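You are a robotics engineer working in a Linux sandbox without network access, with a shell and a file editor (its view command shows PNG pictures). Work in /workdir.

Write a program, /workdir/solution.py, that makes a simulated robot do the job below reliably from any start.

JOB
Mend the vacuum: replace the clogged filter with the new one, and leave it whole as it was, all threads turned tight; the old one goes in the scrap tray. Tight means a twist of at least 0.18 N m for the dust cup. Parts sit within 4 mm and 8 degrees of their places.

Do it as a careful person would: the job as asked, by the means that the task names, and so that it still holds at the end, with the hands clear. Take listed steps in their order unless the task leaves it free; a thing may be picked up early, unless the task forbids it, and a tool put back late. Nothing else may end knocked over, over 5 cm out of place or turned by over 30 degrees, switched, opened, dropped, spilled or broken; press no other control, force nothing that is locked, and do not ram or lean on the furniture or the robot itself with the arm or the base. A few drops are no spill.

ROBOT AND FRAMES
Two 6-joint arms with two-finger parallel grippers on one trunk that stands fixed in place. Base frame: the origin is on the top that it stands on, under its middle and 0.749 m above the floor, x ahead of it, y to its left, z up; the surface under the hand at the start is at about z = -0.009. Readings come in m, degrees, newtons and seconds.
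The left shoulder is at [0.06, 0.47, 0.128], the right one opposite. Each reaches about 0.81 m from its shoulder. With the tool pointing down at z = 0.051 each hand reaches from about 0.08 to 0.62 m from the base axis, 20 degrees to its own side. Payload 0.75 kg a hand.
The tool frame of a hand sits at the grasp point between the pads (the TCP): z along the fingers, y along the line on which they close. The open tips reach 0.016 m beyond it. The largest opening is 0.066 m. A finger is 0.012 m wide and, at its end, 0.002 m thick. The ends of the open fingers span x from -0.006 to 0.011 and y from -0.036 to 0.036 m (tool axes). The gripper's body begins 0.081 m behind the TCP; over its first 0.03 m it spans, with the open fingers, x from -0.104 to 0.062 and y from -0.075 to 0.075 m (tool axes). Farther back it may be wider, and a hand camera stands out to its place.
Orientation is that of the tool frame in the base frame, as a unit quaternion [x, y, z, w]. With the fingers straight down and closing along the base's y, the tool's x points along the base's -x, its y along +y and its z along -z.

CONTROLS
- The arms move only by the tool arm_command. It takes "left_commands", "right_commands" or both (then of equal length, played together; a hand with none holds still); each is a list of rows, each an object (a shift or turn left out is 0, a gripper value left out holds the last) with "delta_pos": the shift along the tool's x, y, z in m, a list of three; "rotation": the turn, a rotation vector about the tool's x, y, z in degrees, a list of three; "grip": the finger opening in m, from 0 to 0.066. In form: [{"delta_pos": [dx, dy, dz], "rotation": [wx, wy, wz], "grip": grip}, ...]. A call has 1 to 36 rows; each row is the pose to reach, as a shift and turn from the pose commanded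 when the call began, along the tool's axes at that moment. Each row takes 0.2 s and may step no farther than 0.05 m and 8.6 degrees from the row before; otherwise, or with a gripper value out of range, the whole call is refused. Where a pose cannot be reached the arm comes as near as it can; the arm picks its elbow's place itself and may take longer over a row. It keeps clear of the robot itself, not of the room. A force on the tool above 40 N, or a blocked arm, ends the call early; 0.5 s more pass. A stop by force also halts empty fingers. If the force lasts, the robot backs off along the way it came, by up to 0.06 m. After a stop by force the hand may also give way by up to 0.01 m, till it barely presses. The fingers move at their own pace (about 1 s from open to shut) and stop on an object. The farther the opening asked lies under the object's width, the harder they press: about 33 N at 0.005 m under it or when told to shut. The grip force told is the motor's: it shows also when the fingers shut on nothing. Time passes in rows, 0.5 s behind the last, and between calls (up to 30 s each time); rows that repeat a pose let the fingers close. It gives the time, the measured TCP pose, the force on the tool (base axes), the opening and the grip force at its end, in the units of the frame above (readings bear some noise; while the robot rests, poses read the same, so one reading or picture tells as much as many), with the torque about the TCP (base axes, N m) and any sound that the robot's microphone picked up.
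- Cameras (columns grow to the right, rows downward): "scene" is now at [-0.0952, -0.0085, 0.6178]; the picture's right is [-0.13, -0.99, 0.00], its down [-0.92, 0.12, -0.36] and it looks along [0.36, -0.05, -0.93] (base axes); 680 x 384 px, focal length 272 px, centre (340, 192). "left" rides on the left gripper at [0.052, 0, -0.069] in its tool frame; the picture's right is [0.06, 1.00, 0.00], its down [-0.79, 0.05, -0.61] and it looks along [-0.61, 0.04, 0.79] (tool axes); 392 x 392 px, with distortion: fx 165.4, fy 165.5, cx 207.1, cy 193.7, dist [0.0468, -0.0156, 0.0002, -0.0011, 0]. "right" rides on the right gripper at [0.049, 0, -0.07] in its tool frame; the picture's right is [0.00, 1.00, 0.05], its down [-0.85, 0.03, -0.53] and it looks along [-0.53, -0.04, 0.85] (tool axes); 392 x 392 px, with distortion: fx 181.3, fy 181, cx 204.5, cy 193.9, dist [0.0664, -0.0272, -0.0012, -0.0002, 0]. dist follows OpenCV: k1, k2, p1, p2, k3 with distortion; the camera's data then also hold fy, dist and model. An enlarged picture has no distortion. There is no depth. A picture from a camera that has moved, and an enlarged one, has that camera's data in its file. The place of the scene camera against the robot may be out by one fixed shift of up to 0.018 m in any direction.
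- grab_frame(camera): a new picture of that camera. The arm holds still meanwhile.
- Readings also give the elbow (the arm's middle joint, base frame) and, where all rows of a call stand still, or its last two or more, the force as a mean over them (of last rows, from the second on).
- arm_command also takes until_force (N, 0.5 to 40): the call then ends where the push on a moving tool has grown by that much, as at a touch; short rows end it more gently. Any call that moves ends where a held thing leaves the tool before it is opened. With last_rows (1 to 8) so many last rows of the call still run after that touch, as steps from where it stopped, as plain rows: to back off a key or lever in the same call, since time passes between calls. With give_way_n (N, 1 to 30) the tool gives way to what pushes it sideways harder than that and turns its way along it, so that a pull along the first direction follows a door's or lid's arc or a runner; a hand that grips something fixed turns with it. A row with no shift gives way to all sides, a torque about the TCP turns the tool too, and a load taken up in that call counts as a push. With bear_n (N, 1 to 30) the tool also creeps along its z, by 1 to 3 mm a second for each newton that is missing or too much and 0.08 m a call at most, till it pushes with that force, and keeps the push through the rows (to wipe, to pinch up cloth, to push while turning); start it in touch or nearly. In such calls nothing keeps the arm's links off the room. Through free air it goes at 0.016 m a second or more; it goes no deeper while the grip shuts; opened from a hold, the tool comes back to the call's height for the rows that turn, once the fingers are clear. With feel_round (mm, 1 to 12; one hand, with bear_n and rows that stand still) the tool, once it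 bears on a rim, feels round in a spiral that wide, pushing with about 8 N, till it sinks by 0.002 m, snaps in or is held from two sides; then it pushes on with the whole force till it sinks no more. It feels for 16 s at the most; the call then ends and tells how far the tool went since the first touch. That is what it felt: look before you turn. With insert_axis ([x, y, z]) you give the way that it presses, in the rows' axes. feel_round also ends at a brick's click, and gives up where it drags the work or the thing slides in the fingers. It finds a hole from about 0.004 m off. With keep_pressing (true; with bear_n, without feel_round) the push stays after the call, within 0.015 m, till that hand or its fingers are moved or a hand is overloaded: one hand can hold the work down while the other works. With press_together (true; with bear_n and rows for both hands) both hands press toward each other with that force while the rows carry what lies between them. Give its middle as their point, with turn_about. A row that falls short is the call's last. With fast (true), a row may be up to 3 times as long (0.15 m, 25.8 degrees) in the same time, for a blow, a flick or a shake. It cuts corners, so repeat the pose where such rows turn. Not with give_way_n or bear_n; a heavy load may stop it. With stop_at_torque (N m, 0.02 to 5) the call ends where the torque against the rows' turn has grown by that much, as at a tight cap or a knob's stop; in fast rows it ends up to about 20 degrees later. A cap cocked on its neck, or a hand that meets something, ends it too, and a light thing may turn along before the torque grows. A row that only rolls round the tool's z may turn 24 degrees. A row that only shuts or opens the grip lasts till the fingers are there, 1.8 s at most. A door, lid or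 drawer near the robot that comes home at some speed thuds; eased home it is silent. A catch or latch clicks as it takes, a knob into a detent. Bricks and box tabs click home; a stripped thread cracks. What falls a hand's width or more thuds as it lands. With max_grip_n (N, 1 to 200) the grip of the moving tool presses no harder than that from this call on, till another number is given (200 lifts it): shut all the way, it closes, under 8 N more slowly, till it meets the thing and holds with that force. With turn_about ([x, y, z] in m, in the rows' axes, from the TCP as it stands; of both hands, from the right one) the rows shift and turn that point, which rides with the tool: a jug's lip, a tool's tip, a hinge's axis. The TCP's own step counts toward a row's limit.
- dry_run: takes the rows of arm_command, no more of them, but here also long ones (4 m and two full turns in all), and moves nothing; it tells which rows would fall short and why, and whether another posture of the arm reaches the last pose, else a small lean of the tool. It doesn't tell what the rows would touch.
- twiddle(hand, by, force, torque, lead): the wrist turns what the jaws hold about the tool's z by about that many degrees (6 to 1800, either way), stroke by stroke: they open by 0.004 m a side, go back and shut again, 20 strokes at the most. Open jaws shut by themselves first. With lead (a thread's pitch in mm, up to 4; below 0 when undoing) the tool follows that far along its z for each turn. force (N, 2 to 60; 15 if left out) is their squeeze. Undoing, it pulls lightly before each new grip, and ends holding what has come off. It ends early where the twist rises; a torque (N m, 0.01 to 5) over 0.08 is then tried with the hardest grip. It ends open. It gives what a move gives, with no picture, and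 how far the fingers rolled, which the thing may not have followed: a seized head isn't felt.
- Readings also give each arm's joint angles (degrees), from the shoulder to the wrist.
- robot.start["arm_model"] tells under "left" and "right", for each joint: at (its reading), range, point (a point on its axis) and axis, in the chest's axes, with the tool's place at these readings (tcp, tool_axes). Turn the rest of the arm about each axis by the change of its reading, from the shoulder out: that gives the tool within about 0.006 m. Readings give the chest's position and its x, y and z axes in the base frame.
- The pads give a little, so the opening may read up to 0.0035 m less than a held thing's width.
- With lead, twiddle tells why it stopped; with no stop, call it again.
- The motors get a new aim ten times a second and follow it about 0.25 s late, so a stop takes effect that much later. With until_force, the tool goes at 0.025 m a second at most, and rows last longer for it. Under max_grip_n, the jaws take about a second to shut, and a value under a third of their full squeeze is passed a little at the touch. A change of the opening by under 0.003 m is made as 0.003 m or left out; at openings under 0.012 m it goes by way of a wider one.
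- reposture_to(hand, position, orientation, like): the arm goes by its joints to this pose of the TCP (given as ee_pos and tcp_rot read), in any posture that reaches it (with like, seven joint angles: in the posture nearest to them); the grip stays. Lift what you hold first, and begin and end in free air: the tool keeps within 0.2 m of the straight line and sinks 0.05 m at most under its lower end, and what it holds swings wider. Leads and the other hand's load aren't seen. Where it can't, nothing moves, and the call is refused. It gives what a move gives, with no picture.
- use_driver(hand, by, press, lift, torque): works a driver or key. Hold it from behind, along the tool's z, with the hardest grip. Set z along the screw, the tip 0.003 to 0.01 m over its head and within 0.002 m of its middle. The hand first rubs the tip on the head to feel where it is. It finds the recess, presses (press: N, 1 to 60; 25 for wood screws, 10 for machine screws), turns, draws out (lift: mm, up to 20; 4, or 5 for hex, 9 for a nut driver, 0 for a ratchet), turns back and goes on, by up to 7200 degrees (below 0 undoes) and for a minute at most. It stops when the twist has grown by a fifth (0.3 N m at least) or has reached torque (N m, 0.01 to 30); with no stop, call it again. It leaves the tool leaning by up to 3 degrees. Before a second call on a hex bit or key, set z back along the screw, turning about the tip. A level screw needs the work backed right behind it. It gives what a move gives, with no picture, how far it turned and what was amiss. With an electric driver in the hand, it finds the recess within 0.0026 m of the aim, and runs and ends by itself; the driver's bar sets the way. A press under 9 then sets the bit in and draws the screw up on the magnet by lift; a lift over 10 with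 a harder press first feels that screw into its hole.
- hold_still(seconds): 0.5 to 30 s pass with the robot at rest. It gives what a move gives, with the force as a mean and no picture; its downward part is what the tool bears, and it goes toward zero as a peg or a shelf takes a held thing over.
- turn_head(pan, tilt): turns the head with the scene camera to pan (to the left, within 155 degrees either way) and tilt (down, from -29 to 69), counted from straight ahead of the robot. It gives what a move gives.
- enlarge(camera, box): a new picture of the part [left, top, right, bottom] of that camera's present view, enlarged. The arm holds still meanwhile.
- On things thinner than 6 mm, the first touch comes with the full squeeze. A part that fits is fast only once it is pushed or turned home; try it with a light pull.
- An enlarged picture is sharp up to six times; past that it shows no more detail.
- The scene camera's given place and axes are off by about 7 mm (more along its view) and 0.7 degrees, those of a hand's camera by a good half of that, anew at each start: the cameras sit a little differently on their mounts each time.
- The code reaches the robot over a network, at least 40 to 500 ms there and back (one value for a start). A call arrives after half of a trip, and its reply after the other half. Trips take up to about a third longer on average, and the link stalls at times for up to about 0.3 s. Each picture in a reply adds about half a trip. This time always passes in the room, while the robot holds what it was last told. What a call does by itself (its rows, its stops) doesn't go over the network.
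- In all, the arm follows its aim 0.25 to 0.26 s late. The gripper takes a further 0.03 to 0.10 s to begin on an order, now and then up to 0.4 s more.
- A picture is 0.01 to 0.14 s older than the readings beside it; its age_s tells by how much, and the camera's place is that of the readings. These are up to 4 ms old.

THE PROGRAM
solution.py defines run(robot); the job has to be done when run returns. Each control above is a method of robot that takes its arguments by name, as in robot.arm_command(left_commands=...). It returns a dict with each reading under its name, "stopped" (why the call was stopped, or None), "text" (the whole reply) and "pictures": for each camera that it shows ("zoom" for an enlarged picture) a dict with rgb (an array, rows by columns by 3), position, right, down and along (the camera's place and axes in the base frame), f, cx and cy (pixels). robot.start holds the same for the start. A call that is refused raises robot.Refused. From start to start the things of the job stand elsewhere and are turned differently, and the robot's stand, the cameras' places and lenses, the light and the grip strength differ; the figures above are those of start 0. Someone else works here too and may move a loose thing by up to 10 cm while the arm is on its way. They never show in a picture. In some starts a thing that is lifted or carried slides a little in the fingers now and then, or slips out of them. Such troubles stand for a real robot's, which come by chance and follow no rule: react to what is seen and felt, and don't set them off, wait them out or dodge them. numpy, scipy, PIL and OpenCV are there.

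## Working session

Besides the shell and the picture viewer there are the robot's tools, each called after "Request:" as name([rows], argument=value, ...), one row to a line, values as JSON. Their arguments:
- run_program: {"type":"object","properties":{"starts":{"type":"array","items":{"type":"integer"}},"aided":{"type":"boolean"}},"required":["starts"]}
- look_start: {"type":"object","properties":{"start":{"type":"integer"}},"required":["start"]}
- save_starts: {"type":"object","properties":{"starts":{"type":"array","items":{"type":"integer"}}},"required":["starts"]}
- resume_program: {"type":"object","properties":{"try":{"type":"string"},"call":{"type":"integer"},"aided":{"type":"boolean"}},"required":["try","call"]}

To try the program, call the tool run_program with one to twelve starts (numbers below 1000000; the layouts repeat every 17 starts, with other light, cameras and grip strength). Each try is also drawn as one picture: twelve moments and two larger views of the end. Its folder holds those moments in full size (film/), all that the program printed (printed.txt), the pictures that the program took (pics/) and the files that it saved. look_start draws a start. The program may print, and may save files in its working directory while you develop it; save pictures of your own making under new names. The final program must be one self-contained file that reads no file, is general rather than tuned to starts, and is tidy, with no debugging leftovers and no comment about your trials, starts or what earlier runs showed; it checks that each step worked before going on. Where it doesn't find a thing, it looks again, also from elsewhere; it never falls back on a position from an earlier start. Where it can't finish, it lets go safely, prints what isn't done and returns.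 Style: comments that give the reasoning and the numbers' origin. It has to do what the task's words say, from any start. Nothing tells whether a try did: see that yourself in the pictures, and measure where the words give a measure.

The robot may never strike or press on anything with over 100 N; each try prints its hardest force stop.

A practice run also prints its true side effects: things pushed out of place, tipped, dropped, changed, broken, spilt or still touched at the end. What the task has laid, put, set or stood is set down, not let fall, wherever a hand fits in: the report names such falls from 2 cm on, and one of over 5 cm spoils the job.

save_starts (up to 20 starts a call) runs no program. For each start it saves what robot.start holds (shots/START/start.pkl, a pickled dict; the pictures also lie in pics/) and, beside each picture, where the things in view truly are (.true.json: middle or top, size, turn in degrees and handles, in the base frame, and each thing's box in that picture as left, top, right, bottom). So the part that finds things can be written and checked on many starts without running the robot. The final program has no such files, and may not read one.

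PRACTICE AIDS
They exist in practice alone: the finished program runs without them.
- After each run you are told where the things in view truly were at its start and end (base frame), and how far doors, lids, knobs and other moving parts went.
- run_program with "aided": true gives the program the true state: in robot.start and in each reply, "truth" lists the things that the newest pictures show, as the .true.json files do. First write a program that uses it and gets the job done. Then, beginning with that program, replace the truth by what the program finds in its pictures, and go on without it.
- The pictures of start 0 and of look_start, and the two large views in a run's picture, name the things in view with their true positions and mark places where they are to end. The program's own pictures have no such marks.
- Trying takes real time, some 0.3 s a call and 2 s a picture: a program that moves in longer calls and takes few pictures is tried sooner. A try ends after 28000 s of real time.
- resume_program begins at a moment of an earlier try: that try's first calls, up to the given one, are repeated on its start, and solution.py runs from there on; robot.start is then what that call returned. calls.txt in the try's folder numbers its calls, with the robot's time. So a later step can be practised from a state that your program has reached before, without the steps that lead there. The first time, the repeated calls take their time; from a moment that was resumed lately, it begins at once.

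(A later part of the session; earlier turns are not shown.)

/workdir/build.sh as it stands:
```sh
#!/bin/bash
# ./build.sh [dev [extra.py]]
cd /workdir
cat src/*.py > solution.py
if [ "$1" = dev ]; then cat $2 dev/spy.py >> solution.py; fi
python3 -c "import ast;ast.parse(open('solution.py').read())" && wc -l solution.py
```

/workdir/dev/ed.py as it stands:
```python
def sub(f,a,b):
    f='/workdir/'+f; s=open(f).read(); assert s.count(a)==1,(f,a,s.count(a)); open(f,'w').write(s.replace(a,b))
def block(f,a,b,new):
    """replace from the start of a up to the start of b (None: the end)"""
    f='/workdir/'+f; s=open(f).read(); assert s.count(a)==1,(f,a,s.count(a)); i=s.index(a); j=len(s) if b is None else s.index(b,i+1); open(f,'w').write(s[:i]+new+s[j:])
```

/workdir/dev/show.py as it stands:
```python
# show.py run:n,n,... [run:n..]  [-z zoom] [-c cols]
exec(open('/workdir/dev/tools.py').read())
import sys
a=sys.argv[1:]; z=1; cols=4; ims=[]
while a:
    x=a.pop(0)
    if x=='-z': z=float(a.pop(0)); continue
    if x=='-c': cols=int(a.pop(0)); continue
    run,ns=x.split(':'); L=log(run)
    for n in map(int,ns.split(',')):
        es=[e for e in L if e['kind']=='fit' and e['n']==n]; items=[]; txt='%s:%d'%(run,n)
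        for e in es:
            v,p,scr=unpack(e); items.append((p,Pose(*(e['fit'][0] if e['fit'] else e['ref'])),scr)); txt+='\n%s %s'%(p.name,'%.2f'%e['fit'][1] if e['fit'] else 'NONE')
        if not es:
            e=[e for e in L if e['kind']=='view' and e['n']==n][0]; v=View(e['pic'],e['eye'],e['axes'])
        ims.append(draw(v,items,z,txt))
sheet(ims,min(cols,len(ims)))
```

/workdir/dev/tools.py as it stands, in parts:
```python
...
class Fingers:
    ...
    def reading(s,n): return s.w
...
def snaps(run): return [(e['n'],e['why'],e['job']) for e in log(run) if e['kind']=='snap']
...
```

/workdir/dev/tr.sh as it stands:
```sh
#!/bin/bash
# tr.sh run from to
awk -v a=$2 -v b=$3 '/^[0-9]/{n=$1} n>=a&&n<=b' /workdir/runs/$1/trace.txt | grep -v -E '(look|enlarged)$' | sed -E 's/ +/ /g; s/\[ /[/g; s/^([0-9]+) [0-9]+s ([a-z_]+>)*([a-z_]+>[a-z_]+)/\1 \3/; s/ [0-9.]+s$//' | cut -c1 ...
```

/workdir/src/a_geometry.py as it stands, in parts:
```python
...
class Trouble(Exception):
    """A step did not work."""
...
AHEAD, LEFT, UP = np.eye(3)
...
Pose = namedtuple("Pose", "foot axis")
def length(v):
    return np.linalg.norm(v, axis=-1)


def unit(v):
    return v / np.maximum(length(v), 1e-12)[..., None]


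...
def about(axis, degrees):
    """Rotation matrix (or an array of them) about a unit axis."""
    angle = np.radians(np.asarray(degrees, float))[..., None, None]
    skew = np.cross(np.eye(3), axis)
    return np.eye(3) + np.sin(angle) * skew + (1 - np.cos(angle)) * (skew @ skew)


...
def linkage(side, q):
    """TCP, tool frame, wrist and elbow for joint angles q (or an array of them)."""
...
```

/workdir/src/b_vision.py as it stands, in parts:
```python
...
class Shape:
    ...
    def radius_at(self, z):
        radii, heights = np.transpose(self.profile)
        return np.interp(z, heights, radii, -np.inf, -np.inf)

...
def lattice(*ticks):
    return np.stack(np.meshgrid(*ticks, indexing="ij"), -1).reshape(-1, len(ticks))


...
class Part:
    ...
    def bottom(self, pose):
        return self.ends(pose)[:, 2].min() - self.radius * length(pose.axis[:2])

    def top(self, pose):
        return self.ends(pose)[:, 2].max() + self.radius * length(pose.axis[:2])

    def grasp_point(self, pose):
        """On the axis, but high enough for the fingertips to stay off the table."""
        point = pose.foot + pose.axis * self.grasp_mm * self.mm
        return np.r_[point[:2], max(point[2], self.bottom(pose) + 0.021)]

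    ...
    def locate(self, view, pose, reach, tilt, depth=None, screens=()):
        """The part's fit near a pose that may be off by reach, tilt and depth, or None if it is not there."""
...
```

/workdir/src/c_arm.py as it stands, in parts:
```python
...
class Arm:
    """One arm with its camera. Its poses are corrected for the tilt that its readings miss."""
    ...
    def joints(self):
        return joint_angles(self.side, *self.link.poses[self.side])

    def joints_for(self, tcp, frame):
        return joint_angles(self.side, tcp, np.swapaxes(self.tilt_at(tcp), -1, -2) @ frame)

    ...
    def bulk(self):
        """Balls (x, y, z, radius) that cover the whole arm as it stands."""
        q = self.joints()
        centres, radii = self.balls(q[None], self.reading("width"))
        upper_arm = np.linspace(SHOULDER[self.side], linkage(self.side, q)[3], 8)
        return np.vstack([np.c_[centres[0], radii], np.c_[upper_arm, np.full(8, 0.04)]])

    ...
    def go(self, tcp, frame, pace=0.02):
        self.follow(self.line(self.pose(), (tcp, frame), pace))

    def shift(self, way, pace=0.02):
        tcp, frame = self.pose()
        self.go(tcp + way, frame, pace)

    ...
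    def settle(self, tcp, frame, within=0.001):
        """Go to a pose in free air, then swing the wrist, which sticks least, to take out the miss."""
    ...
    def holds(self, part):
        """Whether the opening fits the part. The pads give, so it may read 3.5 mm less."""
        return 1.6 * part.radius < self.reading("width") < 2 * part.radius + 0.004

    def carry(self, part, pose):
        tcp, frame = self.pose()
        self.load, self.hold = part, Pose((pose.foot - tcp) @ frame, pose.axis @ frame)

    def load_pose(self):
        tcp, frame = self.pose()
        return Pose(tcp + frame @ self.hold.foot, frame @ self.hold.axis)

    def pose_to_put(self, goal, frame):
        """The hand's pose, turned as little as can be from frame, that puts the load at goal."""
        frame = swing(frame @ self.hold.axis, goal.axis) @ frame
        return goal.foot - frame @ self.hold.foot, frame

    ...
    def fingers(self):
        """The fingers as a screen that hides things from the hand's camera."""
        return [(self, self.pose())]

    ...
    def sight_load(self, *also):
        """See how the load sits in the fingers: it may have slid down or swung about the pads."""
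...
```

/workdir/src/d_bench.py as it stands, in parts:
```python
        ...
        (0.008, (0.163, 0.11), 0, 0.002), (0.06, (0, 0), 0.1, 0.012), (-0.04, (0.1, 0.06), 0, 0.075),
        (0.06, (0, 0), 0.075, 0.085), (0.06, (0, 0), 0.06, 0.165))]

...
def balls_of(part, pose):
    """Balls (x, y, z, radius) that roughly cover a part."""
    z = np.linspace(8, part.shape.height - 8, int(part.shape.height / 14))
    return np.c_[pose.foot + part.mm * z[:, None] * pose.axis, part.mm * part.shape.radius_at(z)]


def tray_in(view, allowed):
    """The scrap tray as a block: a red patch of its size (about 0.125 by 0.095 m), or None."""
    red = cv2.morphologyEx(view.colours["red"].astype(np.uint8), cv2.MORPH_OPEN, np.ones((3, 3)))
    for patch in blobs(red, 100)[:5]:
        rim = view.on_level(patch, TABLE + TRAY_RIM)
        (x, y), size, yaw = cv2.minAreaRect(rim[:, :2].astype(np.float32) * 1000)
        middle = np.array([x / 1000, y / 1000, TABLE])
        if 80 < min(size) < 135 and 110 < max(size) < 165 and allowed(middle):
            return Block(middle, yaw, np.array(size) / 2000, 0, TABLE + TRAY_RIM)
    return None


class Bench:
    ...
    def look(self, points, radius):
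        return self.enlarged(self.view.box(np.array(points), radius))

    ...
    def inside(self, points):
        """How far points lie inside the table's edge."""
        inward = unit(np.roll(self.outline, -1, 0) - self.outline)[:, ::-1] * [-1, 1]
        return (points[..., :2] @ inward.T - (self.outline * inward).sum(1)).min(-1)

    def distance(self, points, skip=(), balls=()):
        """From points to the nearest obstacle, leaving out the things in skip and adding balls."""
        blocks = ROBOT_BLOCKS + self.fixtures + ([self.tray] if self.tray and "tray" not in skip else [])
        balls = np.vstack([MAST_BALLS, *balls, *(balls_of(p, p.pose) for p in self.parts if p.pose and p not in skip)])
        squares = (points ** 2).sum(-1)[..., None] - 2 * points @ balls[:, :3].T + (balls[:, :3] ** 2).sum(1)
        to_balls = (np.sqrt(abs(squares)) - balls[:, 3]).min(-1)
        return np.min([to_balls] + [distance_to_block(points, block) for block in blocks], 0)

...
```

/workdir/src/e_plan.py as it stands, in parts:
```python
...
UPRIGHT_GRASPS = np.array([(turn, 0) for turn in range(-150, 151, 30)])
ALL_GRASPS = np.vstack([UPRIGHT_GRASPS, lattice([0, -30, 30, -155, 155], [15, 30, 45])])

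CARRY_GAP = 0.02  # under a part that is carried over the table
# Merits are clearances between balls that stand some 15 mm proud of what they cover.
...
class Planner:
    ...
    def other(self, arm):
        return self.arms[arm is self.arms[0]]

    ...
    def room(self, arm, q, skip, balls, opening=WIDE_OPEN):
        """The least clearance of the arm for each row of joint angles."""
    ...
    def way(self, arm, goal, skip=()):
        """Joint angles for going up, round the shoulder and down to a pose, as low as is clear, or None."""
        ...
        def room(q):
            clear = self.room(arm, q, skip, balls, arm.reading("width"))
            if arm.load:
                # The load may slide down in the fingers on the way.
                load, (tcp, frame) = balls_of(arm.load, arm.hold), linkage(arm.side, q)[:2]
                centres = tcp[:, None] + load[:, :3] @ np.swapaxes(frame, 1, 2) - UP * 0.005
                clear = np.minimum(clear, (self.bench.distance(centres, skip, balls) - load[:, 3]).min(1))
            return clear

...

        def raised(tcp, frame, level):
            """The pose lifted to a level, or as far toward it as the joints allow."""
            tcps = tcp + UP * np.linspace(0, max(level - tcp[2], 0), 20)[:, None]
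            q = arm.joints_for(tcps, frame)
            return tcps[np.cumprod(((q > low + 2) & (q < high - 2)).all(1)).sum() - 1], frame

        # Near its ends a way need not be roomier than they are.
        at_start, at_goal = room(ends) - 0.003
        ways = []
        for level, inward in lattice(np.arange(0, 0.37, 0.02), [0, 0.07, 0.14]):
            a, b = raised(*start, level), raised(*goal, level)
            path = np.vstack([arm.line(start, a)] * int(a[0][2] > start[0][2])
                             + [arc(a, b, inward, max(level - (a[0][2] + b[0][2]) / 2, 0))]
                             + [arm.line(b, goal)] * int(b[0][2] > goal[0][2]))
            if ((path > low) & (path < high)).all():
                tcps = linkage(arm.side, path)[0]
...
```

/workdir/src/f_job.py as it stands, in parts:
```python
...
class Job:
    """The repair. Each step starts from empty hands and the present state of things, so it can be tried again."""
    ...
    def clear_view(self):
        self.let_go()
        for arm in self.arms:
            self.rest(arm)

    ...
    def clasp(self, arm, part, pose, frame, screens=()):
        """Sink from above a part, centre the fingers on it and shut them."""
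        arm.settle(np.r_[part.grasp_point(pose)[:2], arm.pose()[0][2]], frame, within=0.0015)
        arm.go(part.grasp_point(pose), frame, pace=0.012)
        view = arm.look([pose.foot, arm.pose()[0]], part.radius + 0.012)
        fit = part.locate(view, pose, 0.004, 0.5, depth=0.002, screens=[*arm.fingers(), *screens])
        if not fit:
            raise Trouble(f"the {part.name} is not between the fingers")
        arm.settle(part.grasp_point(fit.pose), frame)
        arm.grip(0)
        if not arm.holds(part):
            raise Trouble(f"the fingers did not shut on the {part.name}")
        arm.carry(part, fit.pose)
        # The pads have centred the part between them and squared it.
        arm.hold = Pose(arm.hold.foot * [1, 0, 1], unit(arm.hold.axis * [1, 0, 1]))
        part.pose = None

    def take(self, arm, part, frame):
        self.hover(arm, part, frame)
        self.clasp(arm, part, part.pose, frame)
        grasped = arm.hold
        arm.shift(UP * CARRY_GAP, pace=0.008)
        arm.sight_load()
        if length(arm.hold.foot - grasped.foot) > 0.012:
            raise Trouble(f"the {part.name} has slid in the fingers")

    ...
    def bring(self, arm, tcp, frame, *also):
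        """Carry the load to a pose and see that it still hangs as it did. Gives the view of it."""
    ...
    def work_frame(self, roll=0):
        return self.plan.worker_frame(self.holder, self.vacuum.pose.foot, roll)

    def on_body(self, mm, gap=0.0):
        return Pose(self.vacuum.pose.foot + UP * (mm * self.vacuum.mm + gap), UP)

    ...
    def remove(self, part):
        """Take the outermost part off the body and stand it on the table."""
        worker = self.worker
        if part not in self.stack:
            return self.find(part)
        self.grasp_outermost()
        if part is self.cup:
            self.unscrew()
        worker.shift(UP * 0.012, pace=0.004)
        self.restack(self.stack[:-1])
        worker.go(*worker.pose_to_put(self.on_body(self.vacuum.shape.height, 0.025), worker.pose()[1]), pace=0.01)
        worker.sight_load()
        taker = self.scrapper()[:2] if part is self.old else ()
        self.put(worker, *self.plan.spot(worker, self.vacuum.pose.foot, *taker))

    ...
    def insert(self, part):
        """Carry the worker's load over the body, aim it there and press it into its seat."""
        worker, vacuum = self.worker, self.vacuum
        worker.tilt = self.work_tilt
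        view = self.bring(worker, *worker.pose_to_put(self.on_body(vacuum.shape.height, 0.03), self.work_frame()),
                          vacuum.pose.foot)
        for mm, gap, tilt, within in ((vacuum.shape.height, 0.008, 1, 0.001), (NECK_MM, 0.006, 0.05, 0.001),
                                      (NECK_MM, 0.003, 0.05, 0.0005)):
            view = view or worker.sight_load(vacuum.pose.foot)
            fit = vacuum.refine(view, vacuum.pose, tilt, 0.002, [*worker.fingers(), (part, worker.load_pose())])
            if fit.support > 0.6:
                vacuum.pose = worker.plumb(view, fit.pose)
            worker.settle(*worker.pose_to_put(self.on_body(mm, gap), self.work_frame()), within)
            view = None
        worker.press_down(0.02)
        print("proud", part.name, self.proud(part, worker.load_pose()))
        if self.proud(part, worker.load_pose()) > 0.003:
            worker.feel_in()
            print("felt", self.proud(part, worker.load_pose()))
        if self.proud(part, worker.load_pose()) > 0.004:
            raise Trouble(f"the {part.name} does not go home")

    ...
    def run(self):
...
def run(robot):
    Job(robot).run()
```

View /tmp/a.png

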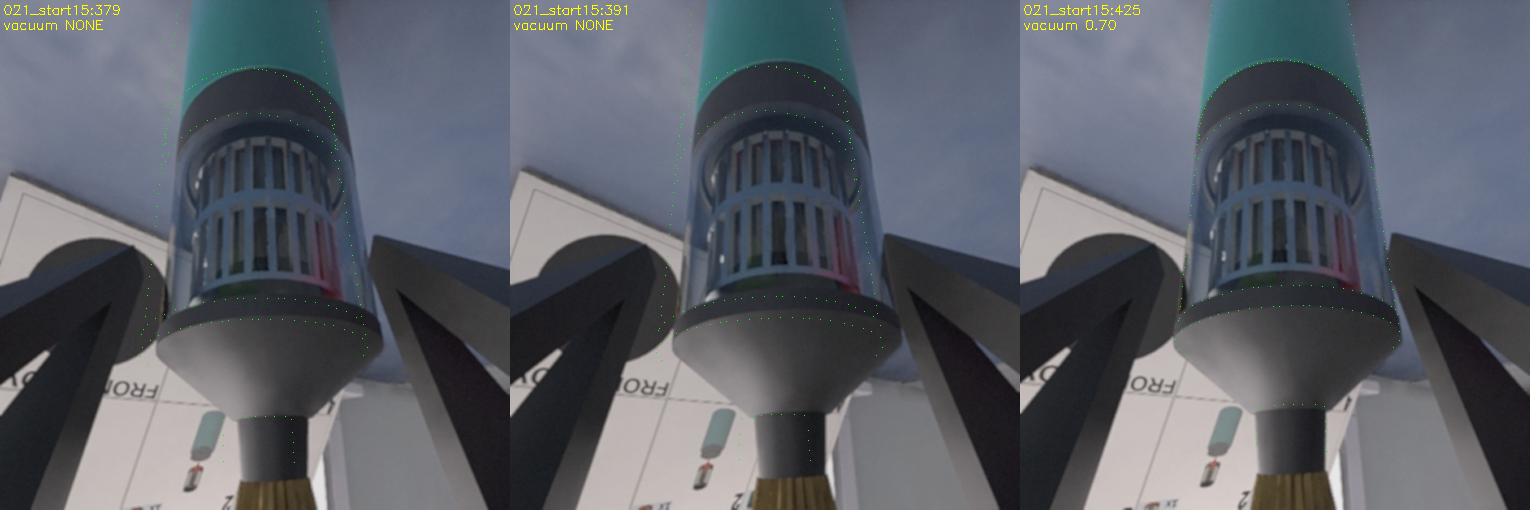

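```bash
cd /workdir && python3 - <<'E'
exec(open('/workdir/dev/ed.py').read())
f='src/e_plan.py'
sub(f,'''lattice([0, -30, 30, -155, 155], [15, 30, 45])])''','''lattice([0, -30, 30, -155, 155], [15, 30, 45]),
                        lattice([0, -30, 30, -90, 90], [-15, -30]), lattice([-90, 90], [15, 30])])''')
sub(f,'CARRY_GAP = 0.02  # under a part that is carried over the table','CARRY_GAP = 0.03  # kept under a carried part, which may slide down in the fingers')
sub(f,'''                # The load may slide down in the fingers on the way.
                load, (tcp, frame) = balls_of(arm.load, arm.hold), linkage(arm.side, q)[:2]
                centres = tcp[:, None] + load[:, :3] @ np.swapaxes(frame, 1, 2) - UP * 0.005
                clear = np.minimum(clear, (self.bench.distance(centres, skip, balls) - load[:, 3]).min(1))
''','''                tcp, frame = linkage(arm.side, q)[:2]
                points = tcp[:, None] + skin_of(arm.load, arm.hold) @ np.swapaxes(frame, 1, 2)
                clear = np.minimum(clear, self.bench.distance(points, skip, balls).min(1) - 0.008)
''')
sub(f,'''at_start, at_goal = room(ends) - 0.003''','''at_start, at_goal = room(ends) - 0.002''')
f='src/d_bench.py'
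sub(f,'''def tray_in(''','''def skin_of(part, pose):
    """Points on a part's surface."""
    spokes = about(pose.axis, np.arange(0, 360, 45)) @ unit(np.cross(pose.axis, LEFT))
    z = np.linspace(0, part.shape.height, 4)[:, None, None]
    return (pose.foot + part.mm * (z * pose.axis + part.shape.radius_at(z) * spokes)).reshape(-1, 3)


def tray_in(''')
sub(f,'(0.06, (0, 0), 0.06, 0.165)','(0.06, (0, 0), 0.065, 0.18)')
f='src/f_job.py'
block(f,'''        arm.settle(np.r_[part.grasp_point(pose)[:2], arm.pose()[0][2]], frame, within=0.0015)
''','''        # The pads have centred''','''        # A long way down may drift sideways, so there is a look on the way, before the tips reach the wall.
        for gap in (0.042, 0) if arm.pose()[0][2] > part.grasp_point(pose)[2] + 0.07 else (0,):
            arm.settle(np.r_[part.grasp_point(pose)[:2], arm.pose()[0][2]], frame, within=0.0015)
            arm.go(part.grasp_point(pose) + UP * gap, frame, pace=0.012)
            view = arm.look([pose.foot, arm.pose()[0]], part.radius + 0.012)
            fit = part.locate(view, pose, 0.007, 0.5, depth=0.003, screens=[*arm.fingers(), *screens])
            if not fit:
                raise Trouble(f"the {part.name} is not between the fingers")
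            pose = fit.pose
        arm.settle(part.grasp_point(pose), frame)
        arm.grip(0)
        if not arm.holds(part):
            raise Trouble(f"the fingers did not shut on the {part.name}")
        arm.carry(part, pose)
''')
sub(f,'''        arm.shift(UP * CARRY_GAP, pace=0.008)
        arm.sight_load()
''','''        self.lift(arm, arm.table)
''')
sub(f,'''    def take(self''','''    def lift(self, arm, level):
        """Raise the load straight up until it is seen to hang clear over a level."""
        for _ in range(3):
            lack = level + CARRY_GAP - arm.load.bottom(arm.load_pose())
            if lack > 0.005:
                arm.shift(UP * lack, pace=0.009)
                arm.sight_load()

    def take(self''')
sub(f,'''        worker.go(*worker.pose_to_put(self.on_body(self.vacuum.shape.height, 0.025), worker.pose()[1]), pace=0.01)
        worker.sight_load()
''','''        self.lift(worker, self.vacuum.top(self.vacuum.pose))
''')
sub(f,'self.on_body(vacuum.shape.height, 0.03)','self.on_body(vacuum.shape.height, CARRY_GAP)')
E
cat > dev/mc.py <<'E'
# kinematic Monte Carlo of the planner: mc.py seed0 nseeds [layouts]
exec(open('/workdir/dev/tools.py').read())
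import sys,os
def bank():
    if os.path.exists('/tmp/bank.pkl'): return pickle.load(open('/tmp/bank.pkl','rb'))
    B={}
    for d in sorted(glob.glob('/workdir/runs/0[2-9]*_start*')):
        try: s=[j for n,w,j in snaps(d.split('/')[-1]) if 'get_ready' in w]
        except Exception: continue
        if s: B[int(d.split('start')[1])%17]=s[0]
    pickle.dump(B,open('/tmp/bank.pkl','wb')); return B
W={}; S=dict(job=None,out=[],minroom=1)
def setq(self,q): self.aim=q; self.link.poses[self.side]=linkage(self.side,q)[:2]
def follow(self,path):
    j=S['job']; path=np.array(path)
    lo=np.array([-170,-105,35,-175,-100,-175]); hi=np.array([170,72,170,175,128,175])
    if not ((path>lo)&(path<hi)).all(): raise Trouble('LIMIT %s %s'%(self.side,np.round(path[np.argmax(~((path>lo)&(path<hi)).all(1))])))
    if abs(np.diff(path,axis=0)).max(initial=0)>25: S['out'].append('JUMP %.0f %s'%(abs(np.diff(path,axis=0)).max(),sys._getframe(2).f_code.co_name))
    tcp=linkage(self.side,path)[0]
    skip=[p for p in j.bench.parts if p.pose and length((tcp-p.grasp_point(p.pose))[:,:2]).min()<.015]+(['tray'] if length((tcp-j.bench.tray.middle)[:,:2]).min()<.02 else [])
    r=j.plan.room(self,path,skip,[j.plan.other(self).bulk()] if not (j.holding and j.vacuum in skip) else [],self.reading('width')).min()
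    if r<S['minroom']: S['minroom']=r; S['at']='>'.join(sys._getframe(k).f_code.co_name for k in (4,3,2))
    setq(self,path[-1])
def grip(self,o):
    j=S['job']; w=o
    if o==0: w=2*S['last'].radius
    self.link.readings[self.side+'_width']=w
def sight(self,part,reach):
    if length(W[part.name].foot-part.pose.foot)>reach+.02: part.pose=None; raise Trouble('moved')
    part.pose=W[part.name]; self.table=part.bottom(part.pose); S['last']=part
def clasp(self,arm,part,pose,frame,screens=()):
    arm.go(part.grasp_point(pose),frame); S['last']=part; arm.grip(0); arm.carry(part,pose); part.pose=None
def press_down(self,most): self.shift(-UP*.008); return True
_release=Job.release
def release(self,arm): W[arm.load.name]=arm.load_pose(); return _release(self,arm)
def find(self,part):
    if not part.pose: self.clear_view(); part.pose=W[part.name]
    self.last_seen=part.pose.foot
def insert(self,part):
    w=self.worker; self.bring(w,*w.pose_to_put(self.on_body(self.vacuum.shape.height,CARRY_GAP),self.work_frame())); w.go(*w.pose_to_put(self.on_body(part.seat_mm),self.work_frame()))
_hover=Job.hover
def hover(self,arm,part,frame):
    if S['move']==part.name and not (part is self.vacuum and self.holding):
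        S['move']=None; rng=S['rng']
        for _ in range(200):
            f=W[part.name].foot+about(UP,rng.uniform(0,360))[:,0]*rng.uniform(.05,.1)
            if self.bench.inside(f)>.05 and self.bench.distance(f+UP*np.array([[.0],[.02],[part.height]]),[part],[a.bulk() for a in self.arms]).min()>part.radius+.015:
                W[part.name]=Pose(f,UP)
                if S['lie']: W[part.name]=Pose(f+UP*part.radius,about(UP,rng.uniform(0,360))[:,0]) if rng.random()<.85 or part.height>.06 else Pose(f+UP*part.height,-UP)
                S['out'].append('%s->%s'%(part.name,np.round(f[:2],2))); break
    return _hover(self,arm,part,frame)
class FV:
    eye=np.array([0,0,1.]); colours={'red':0}
    def pick(s,l,p): return np.ones(len(p))
Arm.follow=follow; Arm.grip=grip; Arm.sight=sight; Arm.sight_load=lambda s,*a:None; Arm.press_down=press_down; Arm.look=lambda s,*a:FV()
Arm.settle=lambda s,t,f,within=0:s.go(t,f); Arm.reposture=lambda s,t,f:follow(s,np.linspace(s.joints(),s.joints_for(t,f),30))
Job.clasp=clasp; Job.release=release; Job.find=find; Job.insert=insert; Job.hover=hover; Job.unscrew=lambda s:None; Job.tighten=lambda s:None
Job.outermost=lambda s:s.on_body(s.stack[-1].seat_mm); Job.find_tray=lambda s:None
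_p=print
def print(*a):
    if str(a[0])[0].isupper() and 'moved' not in a[0]:
        import traceback
        tb=sys.exc_info()[2]; t=a[0][:70]+(' @'+'>'.join(f.name for f in traceback.extract_tb(tb)[1:]) if tb else '')
        if t not in S['out']: S['out'].append(t)
def one(B,l,seed,lie=False):
    j=pickle.loads(B[l]); rng=np.random.default_rng(seed*100+l)
    fresh=Job.__new__(Job)
    W.clear(); W.update({p.name:p.pose for p in j.bench.parts if p.pose})
    S.update(job=j,out=[],minroom=1,rng=rng,lie=lie,move=rng.choice([p.name for p in j.bench.parts]) if seed else None)
    j.run(); return j
if __name__=='__main__':
    B=bank(); a=sys.argv[1:]; lie='lie' in a; a=[int(x) for x in a if x!='lie']; n=0
    for seed in range(a[0],a[0]+a[1]):
        for l in a[2:] or sorted(B):
            t=time.time(); one(B,l,seed,lie); n+=1
            if len(S['out'])>(seed>0) or S['minroom']<-.003: _p(l,seed,'%.0fs room %.3f %s'%(time.time()-t,S['minroom'],S['at']),S['out'],flush=True)
    _p(n,'done')
E
./build.sh dev; timeout 550 python3 dev/mc.py 0 1
```

```text
1827 solution.pyTraceback (most recent call last):
  File "<string>", line 520, in call
AttributeError: 'NoneType' object has no attribute 'turn_head'

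During handling of the above exception, another exception occurred:

Traceback (most recent call last):
  File "/workdir/dev/mc.py", line 75, in <module>
    t=time.time(); one(B,l,seed,lie); n+=1
                   ~~~^^^^^^^^^^^^^^
  File "/workdir/dev/mc.py", line 70, in one
    j.run(); return j
    ~~~~~^^
  File "<string>", line 1733, in run
  File "<string>", line 1721, in attempt
  File "<string>", line 1274, in look_round
  File "<string>", line 521, in call
AttributeError: 'NoneType' object has no attribute 'Refused'
```

```bash
cd /workdir && wc -l src/*.py && sed -i 's/Job.find_tray=lambda s:None/Job.find_tray=Job.look_round=lambda s:None/' dev/mc.py && timeout 550 python3 dev/mc.py 0 1
```

```text
  113 src/a_geometry.py
  366 src/b_vision.py
  349 src/c_arm.py
  186 src/d_bench.py
  218 src/e_plan.py
  509 src/f_job.py
 1741 total
1 0 9s room 0.016 hold_body><lambda>>go ['Trouble: LIMIT left [-91.  46.  34.  15. 101.  87.]. @scrap>bring>travel>follow']
2 0 8s room 0.015 take>clasp>go ['Trouble: LIMIT left [-90.  41.  35.  -0.  90.  -0.]. @scrap>take>hover>hover>travel>follow', 'Not done: put the clogged filter in the scrap tray; leave the vacuum i']
8 0 7s room 0.018 hold_body><lambda>>go ['Trouble: LIMIT right [ 65.  38.  35.   0. 107.   0.]. @install>take>hover>hover>travel>follow', 'Not done: fit the new filter; fit the cage; fit the dust cup; turn the']
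12 0 10s room 0.015 take>clasp>go ['Trouble: LIMIT right [ 61.  48.  35.  17.  73. 142.]. @scrap>stage>put>bring>travel>follow', 'Trouble: LIMIT right [ 61.  48.  34.  17.  73. 144.]. @scrap>stage>rest>travel>follow', 'Trouble: LIMIT right [ 61.  48.  34.  17.  74. 144.]. @recover>clear_view>rest>travel>follow', 'Not done: put the clogged filter in the scrap tray; leave the vacuum i']
13 done
```

```bash
cd /workdir && sed -i 's/-105,35,/-105,28,/' dev/mc.py && rm /tmp/bank.pkl
```

```text
(no output)
```

Request:
run_program(starts=[17,18,19,20,21,24,25,26], aided=true)

```text
start 17: the program ran to its end; ended at 781 s after 448 calls; force stops 0; side effects: none; picture: runs/022_start17/film.png
truly, at the start (base frame, m): vacuum body middle [0.078, 0.271, 0.038], turned 139.0 degrees; new filter middle [0.064, 0.133, 0.015], turned -154.0 degrees; steel filter cage middle [0.078, 0.271, 0.108], turned 139.0 degrees; dust cup middle [0.078, 0.271, 0.127], turned -139.0 degrees; scrap tray inside top [0.081, -0.281, -0.005], turned 94.0 degrees; scrap tray middle [0.081, -0.281, 0.005], turned 94.0 degrees
truly, at the end (base frame, m): vacuum body middle [0.155, 0.103, 0.038], turned 138.0 degrees; steel filter cage middle [0.155, 0.103, 0.108], turned 145.0 degrees; dust cup middle [0.155, 0.103, 0.126], turned -98.0 degrees; clogged filter middle [0.316, -0.025, 0.015], turned 174.0 degrees; scrap tray inside top [0.081, -0.281, -0.005], turned 94.0 degrees; scrap tray middle [0.081, -0.281, 0.005], turned 94.0 degrees
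[381 615s] Trouble: the clogged filter is not between the fingers.
[393 645s] Trouble: the clogged filter is not between the fingers.
[405 674s] Trouble: the clogged filter is not between the fingers.
[419 705s] Trouble: the clogged filter is not between the fingers.
[430 734s] Trouble: the clogged filter is not between the fingers.
[442 763s] Trouble: the clogged filter is not between the fingers.
[448 780s] Not done: put the clogged filter in the scrap tray; leave the vacuum in its place.

start 18: the program ran to its end; ended at 571 s after 328 calls; force stops 0; side effects: kv body is still touched; kv cup is still touched; picture: runs/022_start18/film.png
truly, at the start (base frame, m): vacuum body middle [0.204, -0.076, 0.048], turned -118.0 degrees; new filter middle [0.153, -0.208, 0.023], turned 69.0 degrees; steel filter cage middle [0.204, -0.076, 0.12], turned -118.0 degrees; dust cup middle [0.204, -0.076, 0.139], turned -118.0 degrees; clogged filter middle [0.204, -0.076, 0.113], turned -118.0 degrees; scrap tray inside top [0.115, 0.217, 0.003], turned -89.0 degrees; vacuum leaflet middle [0.353, 0.049, 0.129], turned -79.0 degrees; scrap tray middle [0.115, 0.217, 0.012], turned -89.0 degrees
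truly, at the end (base frame, m): vacuum body middle [0.197, -0.078, 0.049], turned -122.0 degrees; new filter middle [0.198, -0.076, 0.114], turned 69.0 degrees; steel filter cage middle [0.198, -0.075, 0.121], turned -89.0 degrees; dust cup middle [0.198, -0.076, 0.14], turned -109.0 degrees; clogged filter middle [0.085, -0.279, 0.023], turned -147.0 degrees; scrap tray inside top [0.115, 0.217, 0.003], turned -89.0 degrees; vacuum leaflet middle [0.353, 0.049, 0.129], turned -79.0 degrees; scrap tray middle [0.115, 0.217, 0.012], turned -89.0 degrees
[316 568s] Trouble: reposture_to was refused: it found no way there; nothing moved.
[316 568s] Trouble: reposture_to was refused: it found no way there; nothing moved.
[316 568s] Trouble: reposture_to was refused: it found no way there; nothing moved.
[316 568s] Trouble: reposture_to was refused: it found no way there; nothing moved.
[316 568s] Trouble: reposture_to was refused: it found no way there; nothing moved.
[316 568s] Trouble: reposture_to was refused: it found no way there; nothing moved.
[316 568s] Trouble: reposture_to was refused: it found no way there; nothing moved.
[316 568s] Trouble: reposture_to was refused: it found no way there; nothing moved.
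[316 568s] Trouble: reposture_to was refused: it found no way there; nothing moved.
[316 568s] Trouble: reposture_to was refused: it found no way there; nothing moved.
[316 568s] Trouble: reposture_to was refused: it found no way there; nothing moved.
[316 568s] Trouble: reposture_to was refused: it found no way there; nothing moved.
[316 568s] Not done: turn the dust cup tight; put the clogged filter in the scrap tray; leave the vacuum in its place.

start 19: the program ran to its end; ended at 730 s after 379 calls; force stops 0; side effects: none; picture: runs/022_start19/film.png
truly, at the start (base frame, m): vacuum body middle [0.174, -0.064, 0.04], turned -87.0 degrees; new filter middle [0.072, -0.117, 0.016], turned 15.0 degrees; steel filter cage middle [0.174, -0.064, 0.112], turned -87.0 degrees; dust cup middle [0.174, -0.064, 0.132], turned 39.0 degrees; clogged filter middle [0.174, -0.064, 0.105], turned -87.0 degrees; scrap tray inside top [0.437, 0.265, -0.005], turned -130.0 degrees; vacuum leaflet middle [0.39, -0.083, 0.119], turned -102.0 degrees; scrap tray middle [0.437, 0.265, 0.005], turned -130.0 degrees
truly, at the end (base frame, m): vacuum body middle [0.175, -0.063, 0.04], turned -87.0 degrees; new filter middle [0.175, -0.062, 0.105], turned 30.0 degrees; steel filter cage middle [0.175, -0.062, 0.112], turned -92.0 degrees; dust cup middle [0.175, -0.063, 0.131], turned 67.0 degrees; clogged filter middle [0.428, 0.259, 0.02], turned 146.0 degrees; scrap tray inside top [0.437, 0.265, -0.005], turned -130.0 degrees; scrap tray middle [0.437, 0.265, 0.005], turned -130.0 degrees; vacuum leaflet middle [0.39, -0.083, 0.119], turned -102.0 degrees

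start 20: the program ran to its end; ended at 989 s after 365 calls; force stops 1, the hardest at 40 N; side effects: none; picture: runs/022_start20/film.png
truly, at the start (base frame, m): vacuum body middle [0.316, -0.107, 0.041], turned -144.0 degrees; new filter middle [0.491, -0.3, 0.016], turned 160.0 degrees; steel filter cage middle [0.316, -0.107, 0.113], turned -144.0 degrees; dust cup middle [0.316, -0.107, 0.131], turned -144.0 degrees; clogged filter middle [0.316, -0.107, 0.106], turned -144.0 degrees; scrap tray inside top [0.198, 0.318, -0.005], turned -126.0 degrees; scrap tray middle [0.198, 0.318, 0.005], turned -126.0 degrees
truly, at the end (base frame, m): vacuum body middle [0.328, -0.173, 0.019], turned -163.0 degrees; new filter middle [0.491, -0.3, 0.016], turned 160.0 degrees; steel filter cage middle [0.35, -0.25, 0.015], turned -164.0 degrees; dust cup middle [0.355, -0.264, 0.019], turned 17.0 degrees; clogged filter middle [0.349, -0.245, 0.014], turned -164.0 degrees; scrap tray inside top [0.198, 0.318, -0.005], turned -126.0 degrees; scrap tray middle [0.198, 0.318, 0.005], turned -126.0 degrees
[87 167s] Trouble: the right arm was stopped: stopped in row 11 (right hand): the force on the tool passed its limit at 40 N (the readings are from after the stop); the commanded pose is now the measured one.
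[91 181s] Trouble: the dust cup slipped out of the fingers.
[163 399s] Trouble: the dust cup is not to be seen.
[229 590s] Trouble: the dust cup is not to be seen.
[294 787s] Trouble: the dust cup is not to be seen.
[361 986s] Trouble: the dust cup is not to be seen.
[365 989s] Not done: take the dust cup off; take the cage off; take the clogged filter off; fit the new filter; fit the cage; fit the dust cup; turn the dust cup tight; put the clogged filter in the scrap tray; leave the vacuum in its place.

start 21: the program ran to its end; ended at 710 s after 369 calls; force stops 0; side effects: none; picture: runs/022_start21/film.png
truly, at the start (base frame, m): vacuum body middle [0.232, -0.108, 0.047], turned -89.0 degrees; new filter middle [0.371, 0.039, 0.023], turned 118.0 degrees; steel filter cage middle [0.232, -0.108, 0.118], turned -89.0 degrees; dust cup middle [0.232, -0.108, 0.137], turned -11.0 degrees; clogged filter middle [0.232, -0.108, 0.111], turned -89.0 degrees; scrap tray inside top [0.301, 0.373, 0.003], turned -76.0 degrees; vacuum leaflet middle [0.524, 0.115, 0.129], turned -80.0 degrees; scrap tray middle [0.301, 0.373, 0.013], turned -76.0 degrees
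truly, at the end (base frame, m): vacuum body middle [0.231, -0.11, 0.047], turned -89.0 degrees; new filter middle [0.231, -0.11, 0.111], turned 165.0 degrees; steel filter cage middle [0.231, -0.11, 0.118], turned -116.0 degrees; dust cup middle [0.231, -0.11, 0.137], turned 41.0 degrees; clogged filter middle [0.3, 0.366, 0.027], turned 77.0 degrees; scrap tray inside top [0.301, 0.373, 0.003], turned -76.0 degrees; scrap tray middle [0.301, 0.373, 0.013], turned -76.0 degrees

start 24: the program ran to its end; ended at 849 s after 459 calls; force stops 0; side effects: none; picture: runs/022_start24/film.png
truly, at the start (base frame, m): vacuum body middle [0.056, -0.216, 0.045], turned -33.0 degrees; new filter middle [0.238, -0.402, 0.022], turned 95.0 degrees; steel filter cage middle [0.056, -0.216, 0.115], turned -33.0 degrees; dust cup middle [0.056, -0.216, 0.133], turned -33.0 degrees; scrap tray inside top [0.221, 0.177, 0.002], turned -128.0 degrees; vacuum leaflet middle [0.439, -0.233, 0.123], turned -100.0 degrees; scrap tray middle [0.221, 0.177, 0.012], turned -128.0 degrees
truly, at the end (base frame, m): vacuum body middle [0.056, -0.218, 0.045], turned -31.0 degrees; new filter middle [0.056, -0.217, 0.108], turned 116.0 degrees; steel filter cage middle [0.056, -0.217, 0.115], turned -35.0 degrees; dust cup middle [0.056, -0.218, 0.133], turned 1.0 degrees; clogged filter middle [0.216, 0.166, 0.025], turned -68.0 degrees; scrap tray inside top [0.221, 0.177, 0.002], turned -128.0 degrees; vacuum leaflet middle [0.439, -0.233, 0.123], turned -100.0 degrees; scrap tray middle [0.221, 0.177, 0.012], turned -128.0 degrees
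[198 372s] Trouble: the new filter is not where it was.

start 25: the program ran to its end; ended at 891 s after 497 calls; force stops 0; side effects: none; picture: runs/022_start25/film.png
truly, at the start (base frame, m): vacuum body middle [0.136, -0.286, 0.035], turned -172.0 degrees; new filter middle [0.166, 0.082, 0.013], turned -111.0 degrees; steel filter cage middle [0.136, -0.286, 0.102], turned -172.0 degrees; dust cup middle [0.136, -0.286, 0.119], turned -172.0 degrees; clogged filter middle [0.136, -0.286, 0.095], turned -172.0 degrees; scrap tray inside top [0.313, 0.34, -0.006], turned -109.0 degrees; scrap tray middle [0.313, 0.34, 0.004], turned -109.0 degrees
truly, at the end (base frame, m): vacuum body middle [0.138, -0.289, 0.035], turned -171.0 degrees; new filter middle [0.138, -0.288, 0.095], turned 63.0 degrees; steel filter cage middle [0.138, -0.288, 0.102], turned -169.0 degrees; dust cup middle [0.138, -0.289, 0.119], turned 157.0 degrees; clogged filter middle [0.314, 0.331, 0.017], turned 68.0 degrees; scrap tray inside top [0.314, 0.34, -0.006], turned -109.0 degrees; scrap tray middle [0.314, 0.34, 0.004], turned -109.0 degrees
[57 80s] Trouble: the new filter is not where it was.

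start 26: the program ran to its end; ended at 584 s after 312 calls; force stops 0; side effects: none; picture: runs/022_start26/film.png
truly, at the start (base frame, m): vacuum body middle [0.259, -0.031, 0.039], turned -55.0 degrees; new filter middle [0.19, -0.461, 0.017], turned 54.0 degrees; steel filter cage middle [0.259, -0.031, 0.102], turned -55.0 degrees; dust cup middle [0.259, -0.031, 0.118], turned -55.0 degrees; clogged filter middle [0.259, -0.031, 0.096], turned -55.0 degrees; scrap tray inside top [0.358, 0.288, 0.0], turned -96.0 degrees; vacuum leaflet middle [0.517, -0.146, 0.121], turned -100.0 degrees; scrap tray middle [0.358, 0.288, 0.009], turned -96.0 degrees
truly, at the end (base frame, m): vacuum body middle [0.224, -0.117, 0.039], turned -49.0 degrees; new filter middle [0.245, -0.441, 0.017], turned 60.0 degrees; steel filter cage middle [0.224, -0.117, 0.102], turned -49.0 degrees; dust cup middle [0.224, -0.117, 0.118], turned -49.0 degrees; clogged filter middle [0.225, -0.117, 0.096], turned -48.0 degrees; scrap tray inside top [0.358, 0.288, 0.0], turned -96.0 degrees; scrap tray middle [0.358, 0.288, 0.009], turned -96.0 degrees
[108 168s] Trouble: the dust cup is not between the fingers.
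[147 245s] Trouble: the dust cup is not between the fingers.
[191 326s] Trouble: the dust cup is not between the fingers.
[227 402s] Trouble: the dust cup is not between the fingers.
[265 477s] Trouble: the dust cup is not between the fingers.
[302 552s] Trouble: the dust cup is not between the fingers.
[312 584s] Not done: take the dust cup off; take the cage off; take the clogged filter off; fit the new filter; fit the cage; fit the dust cup; turn the dust cup tight; put the clogged filter in the scrap tray; leave the vacuum in its place.
```

```bash
cd /workdir && dev/tr.sh 022_start20 79 91 300; echo; dev/tr.sh 022_start18 309 316 170 | head -12; echo; dev/tr.sh 022_start17 372 381 170; echo; dev/tr.sh 022_start26 96 108 170
```

```text
79 settle>go r [316.9 -101.9 128.7] F[1 2 3] T0.08 w65.9 g0
80 settle>go r [317.4 -104.4 130. ] F[9 14 0] T0.01 w65.9 g0
81 regrip>grip r [317.4 -105.2 129.7] F[3 6 -1] T-0.02 w53.8 g33
82 shift>go r [317.3 -105.4 129.7] F[-1 -1 -4] T0.01 w53.8 g33
83 unscrew>go r [317.5 -105.4 131.2] F[-1 -4 -1] T-0.08 w53.6 g32 {dust cup [317 -108 137] t0 y45.0}
84 shift>go r [317.4 -105.5 138.6] F[3 5 -7] T0.01 w53.6 g33
85 shift>go r [316.6 -106.7 144.5] F[-5 -9 -21] T0.04 w53.6 g33 {body [317 -111 47] t1 y-143.0} {cage [316 -110 119] t1 y-143.0} {dust cup [316 -109 142] t1 y45.0} {clogged filter [316 -110 112] t1 y-143.0}
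86 shift>go r [316.5 -109.6 185.1] F[6 7 8] T-0.05 w52.6 g29 !! stopped in row 11 (right hand): the force on the tool passed its limit at 40 N (the readings are from after the stop); the commanded pose is now the measured one {body [319 -118 81] t4 y-144.0} {cage [316 -114 153] t4 y-144.0} {dust cup
87 relax>reposture r [316.3 -109.6 184.5] F[4 6 2] T-0.02 w52.6 g30
## RAISED in remove>lift>shift>go
## Trouble: the right arm was stopped: stopped in row 11 (right hand): the force on the tool passed its limit at 40 N (the readings are from after the stop); the commanded pose is now the measured one.
88 relax>reposture r [316.3 -109.6 184.5] F[4 4 2] T-0.03 w52.6 g29
 fit dust cup: q0.26 foot [315.9 -112.1 133.9] d [0.3 0. 0.1] ax [1.5 2.6]
 fit dust cup: q0.51 foot [313.4 -111.3 118.5] d [3.9 -0.4 -15.7] ax [2.4 1.5]
 fit dust cup: q0.51 foot [313.4 -111.3 118.5] d [44.2 -10.1 -48.8] ax [2.4 1.5]
90 bring>travel r [322. -225.3 220.1] F[-6 -6 -7] T0.03 w0.0 g23 !! stopped in row 28 (right hand): the held thing left the tool; the commanded pose is now the measured one {body [314 -112 97] t44 y-149.0} {cage [327 -163 147] t46 y-150.0} {dust cup [330 -175 165] t44 y-43.0} {clogged filter [326 -1
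91 relax>reposture r [322. -225.4 220.1] F[2 2 1] T-0.01 w0.0 g23
## RAISED in recover>put>bring>travel
## Trouble: the dust cup slipped out of the fingers.

309 settle>go r [194.8 -77.6 134.8] F[1 -2 -8] T-0.1 w65.4 g0
310 regrip>settle r [194.6 -77.7 135.1] F[1 -5 -11] T-0.11 w65.2 g0
311 regrip>settle r [194.4 -77.5 135.1] F[3 0 -8] T-0.06 w65.0 g0
312 regrip>settle r [194.3 -77.5 135.1] F[2 -5 -9] T-0.01 w64.8 g0
313 regrip>settle r [194. -76.7 135.1] F[2 -7 -9] T-0.06 w64.8 g0
314 regrip>grip r [193.1 -75. 136.3] F[1 -6 0] T-0.05 w54.3 g32 {dust cup [199 -75 140] t2 y-16.0}
315 shift>go r [192.6 -75.1 136.1] F[7 7 12] T-0.02 w54.3 g32
316 tighten>twist r [194.7 -74.4 135.4] F[-1 -5 0] T-0.05 w54.3 g31 !! stopped in row 15 (right hand): the torque grew by the amount asked; the commanded pose is now the 
REFUSED tighten>twist>relax>reposture reposture_to it found no way there; nothing moved
## RAISED in tighten>twist>relax>reposture
## Trouble: reposture_to was refused: it found no way there; nothing moved.
REFUSED recover>relax>reposture reposture_to it found no way there; nothing moved

372 hover>go r [314.4 -28.8 66.3] F[15 16 -1] T0.16 w66.0 g0
 fit clogged filter: q0.65 foot [314.6 -29.3 -13.8] d [1.1 -0.2 -0.5] ax [0.5 -0.2]
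 fit clogged filter: q0.86 foot [312.3 -27.8 -13.5] d [-1.3 1.3 -0.1] ax [3.6 -2.2]
375 hover>go r [317.2 -30.8 65.1] F[-14 -14 -1] T-0.14 w66.0 g0
 fit clogged filter: q0.64 foot [316.1 -30.5 -13.6] d [-1.2 0.3 -0.1] ax [0.1 0.2]
 fit clogged filter: q0.88 foot [314.1 -37.1 -12.5] d [-3.1 -6.3 0.9] ax [2.8 9. ]
378 hover>go r [318.6 -26.5 65.9] F[-15 -18 -2] T-0.11 w66.0 g0
379 clasp>settle r [319.2 -24.5 65.5] F[-15 -19 -2] T-0.07 w66.0 g0
380 clasp>go r [318.4 -25.1 18.1] F[5 3 4] T0.11 w66.0 g0
 fit clogged filter: NONE
## RAISED in scrap>take>clasp
## Trouble: the clogged filter is not between the fingers.

96 hold_body>grip l [216.9 -119.1 61.3] F[-4 9 3] T0.1 w45.2 g28 {body [210 -120 39] t0 y-54.0} {cage [210 -120 102] t0 y-54.0} {dust cup [210 -120 118] t0 y-54.0} {clogg
97 shift>go l [216.9 -119.1 61.3] F[-3 10 7] T0.06 w45.2 g28
98 hover>travel r [218.3 -117. 207.9] F[-4 -10 -3] T-0.02 w65.9 g0
 fit vacuum: q0.79 foot [206.5 -119.5 -7.5] d [-10.7 -1.6 0.5] ax [0.6 -0.4]
101 hover>go r [209. -120.8 196.6] F[6 13 3] T0.01 w65.9 g0
 fit vacuum: q0.75 foot [208.6 -121.2 -7.7] d [-0.2 -0.1 -0.2] ax [0. 0.]
 fit dust cup: q0.74 foot [208.6 -121.1 67.5] d [0.1 0. -7.9] ax [-0.1 -0.1]
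105 clasp>go r [208.6 -120.2 154.2] F[1 0 5] T0.01 w65.9 g0
 fit dust cup: q0.69 foot [209.1 -121.6 67.4] d [0.4 -0.4 -0.2] ax [-0. -0.]
107 clasp>go r [208.9 -121.7 112.8] F[1 1 5] T0.01 w65.9 g0
 fit dust cup: NONE
## RAISED in remove>grasp_outermost>clasp
## Trouble: the dust cup is not between the fingers.
```

```bash
cd /workdir && python3 dev/show.py -z 1.2 -c 3 022_start17:381 022_start26:108 022_start20:89
```

```text
(no output)
```

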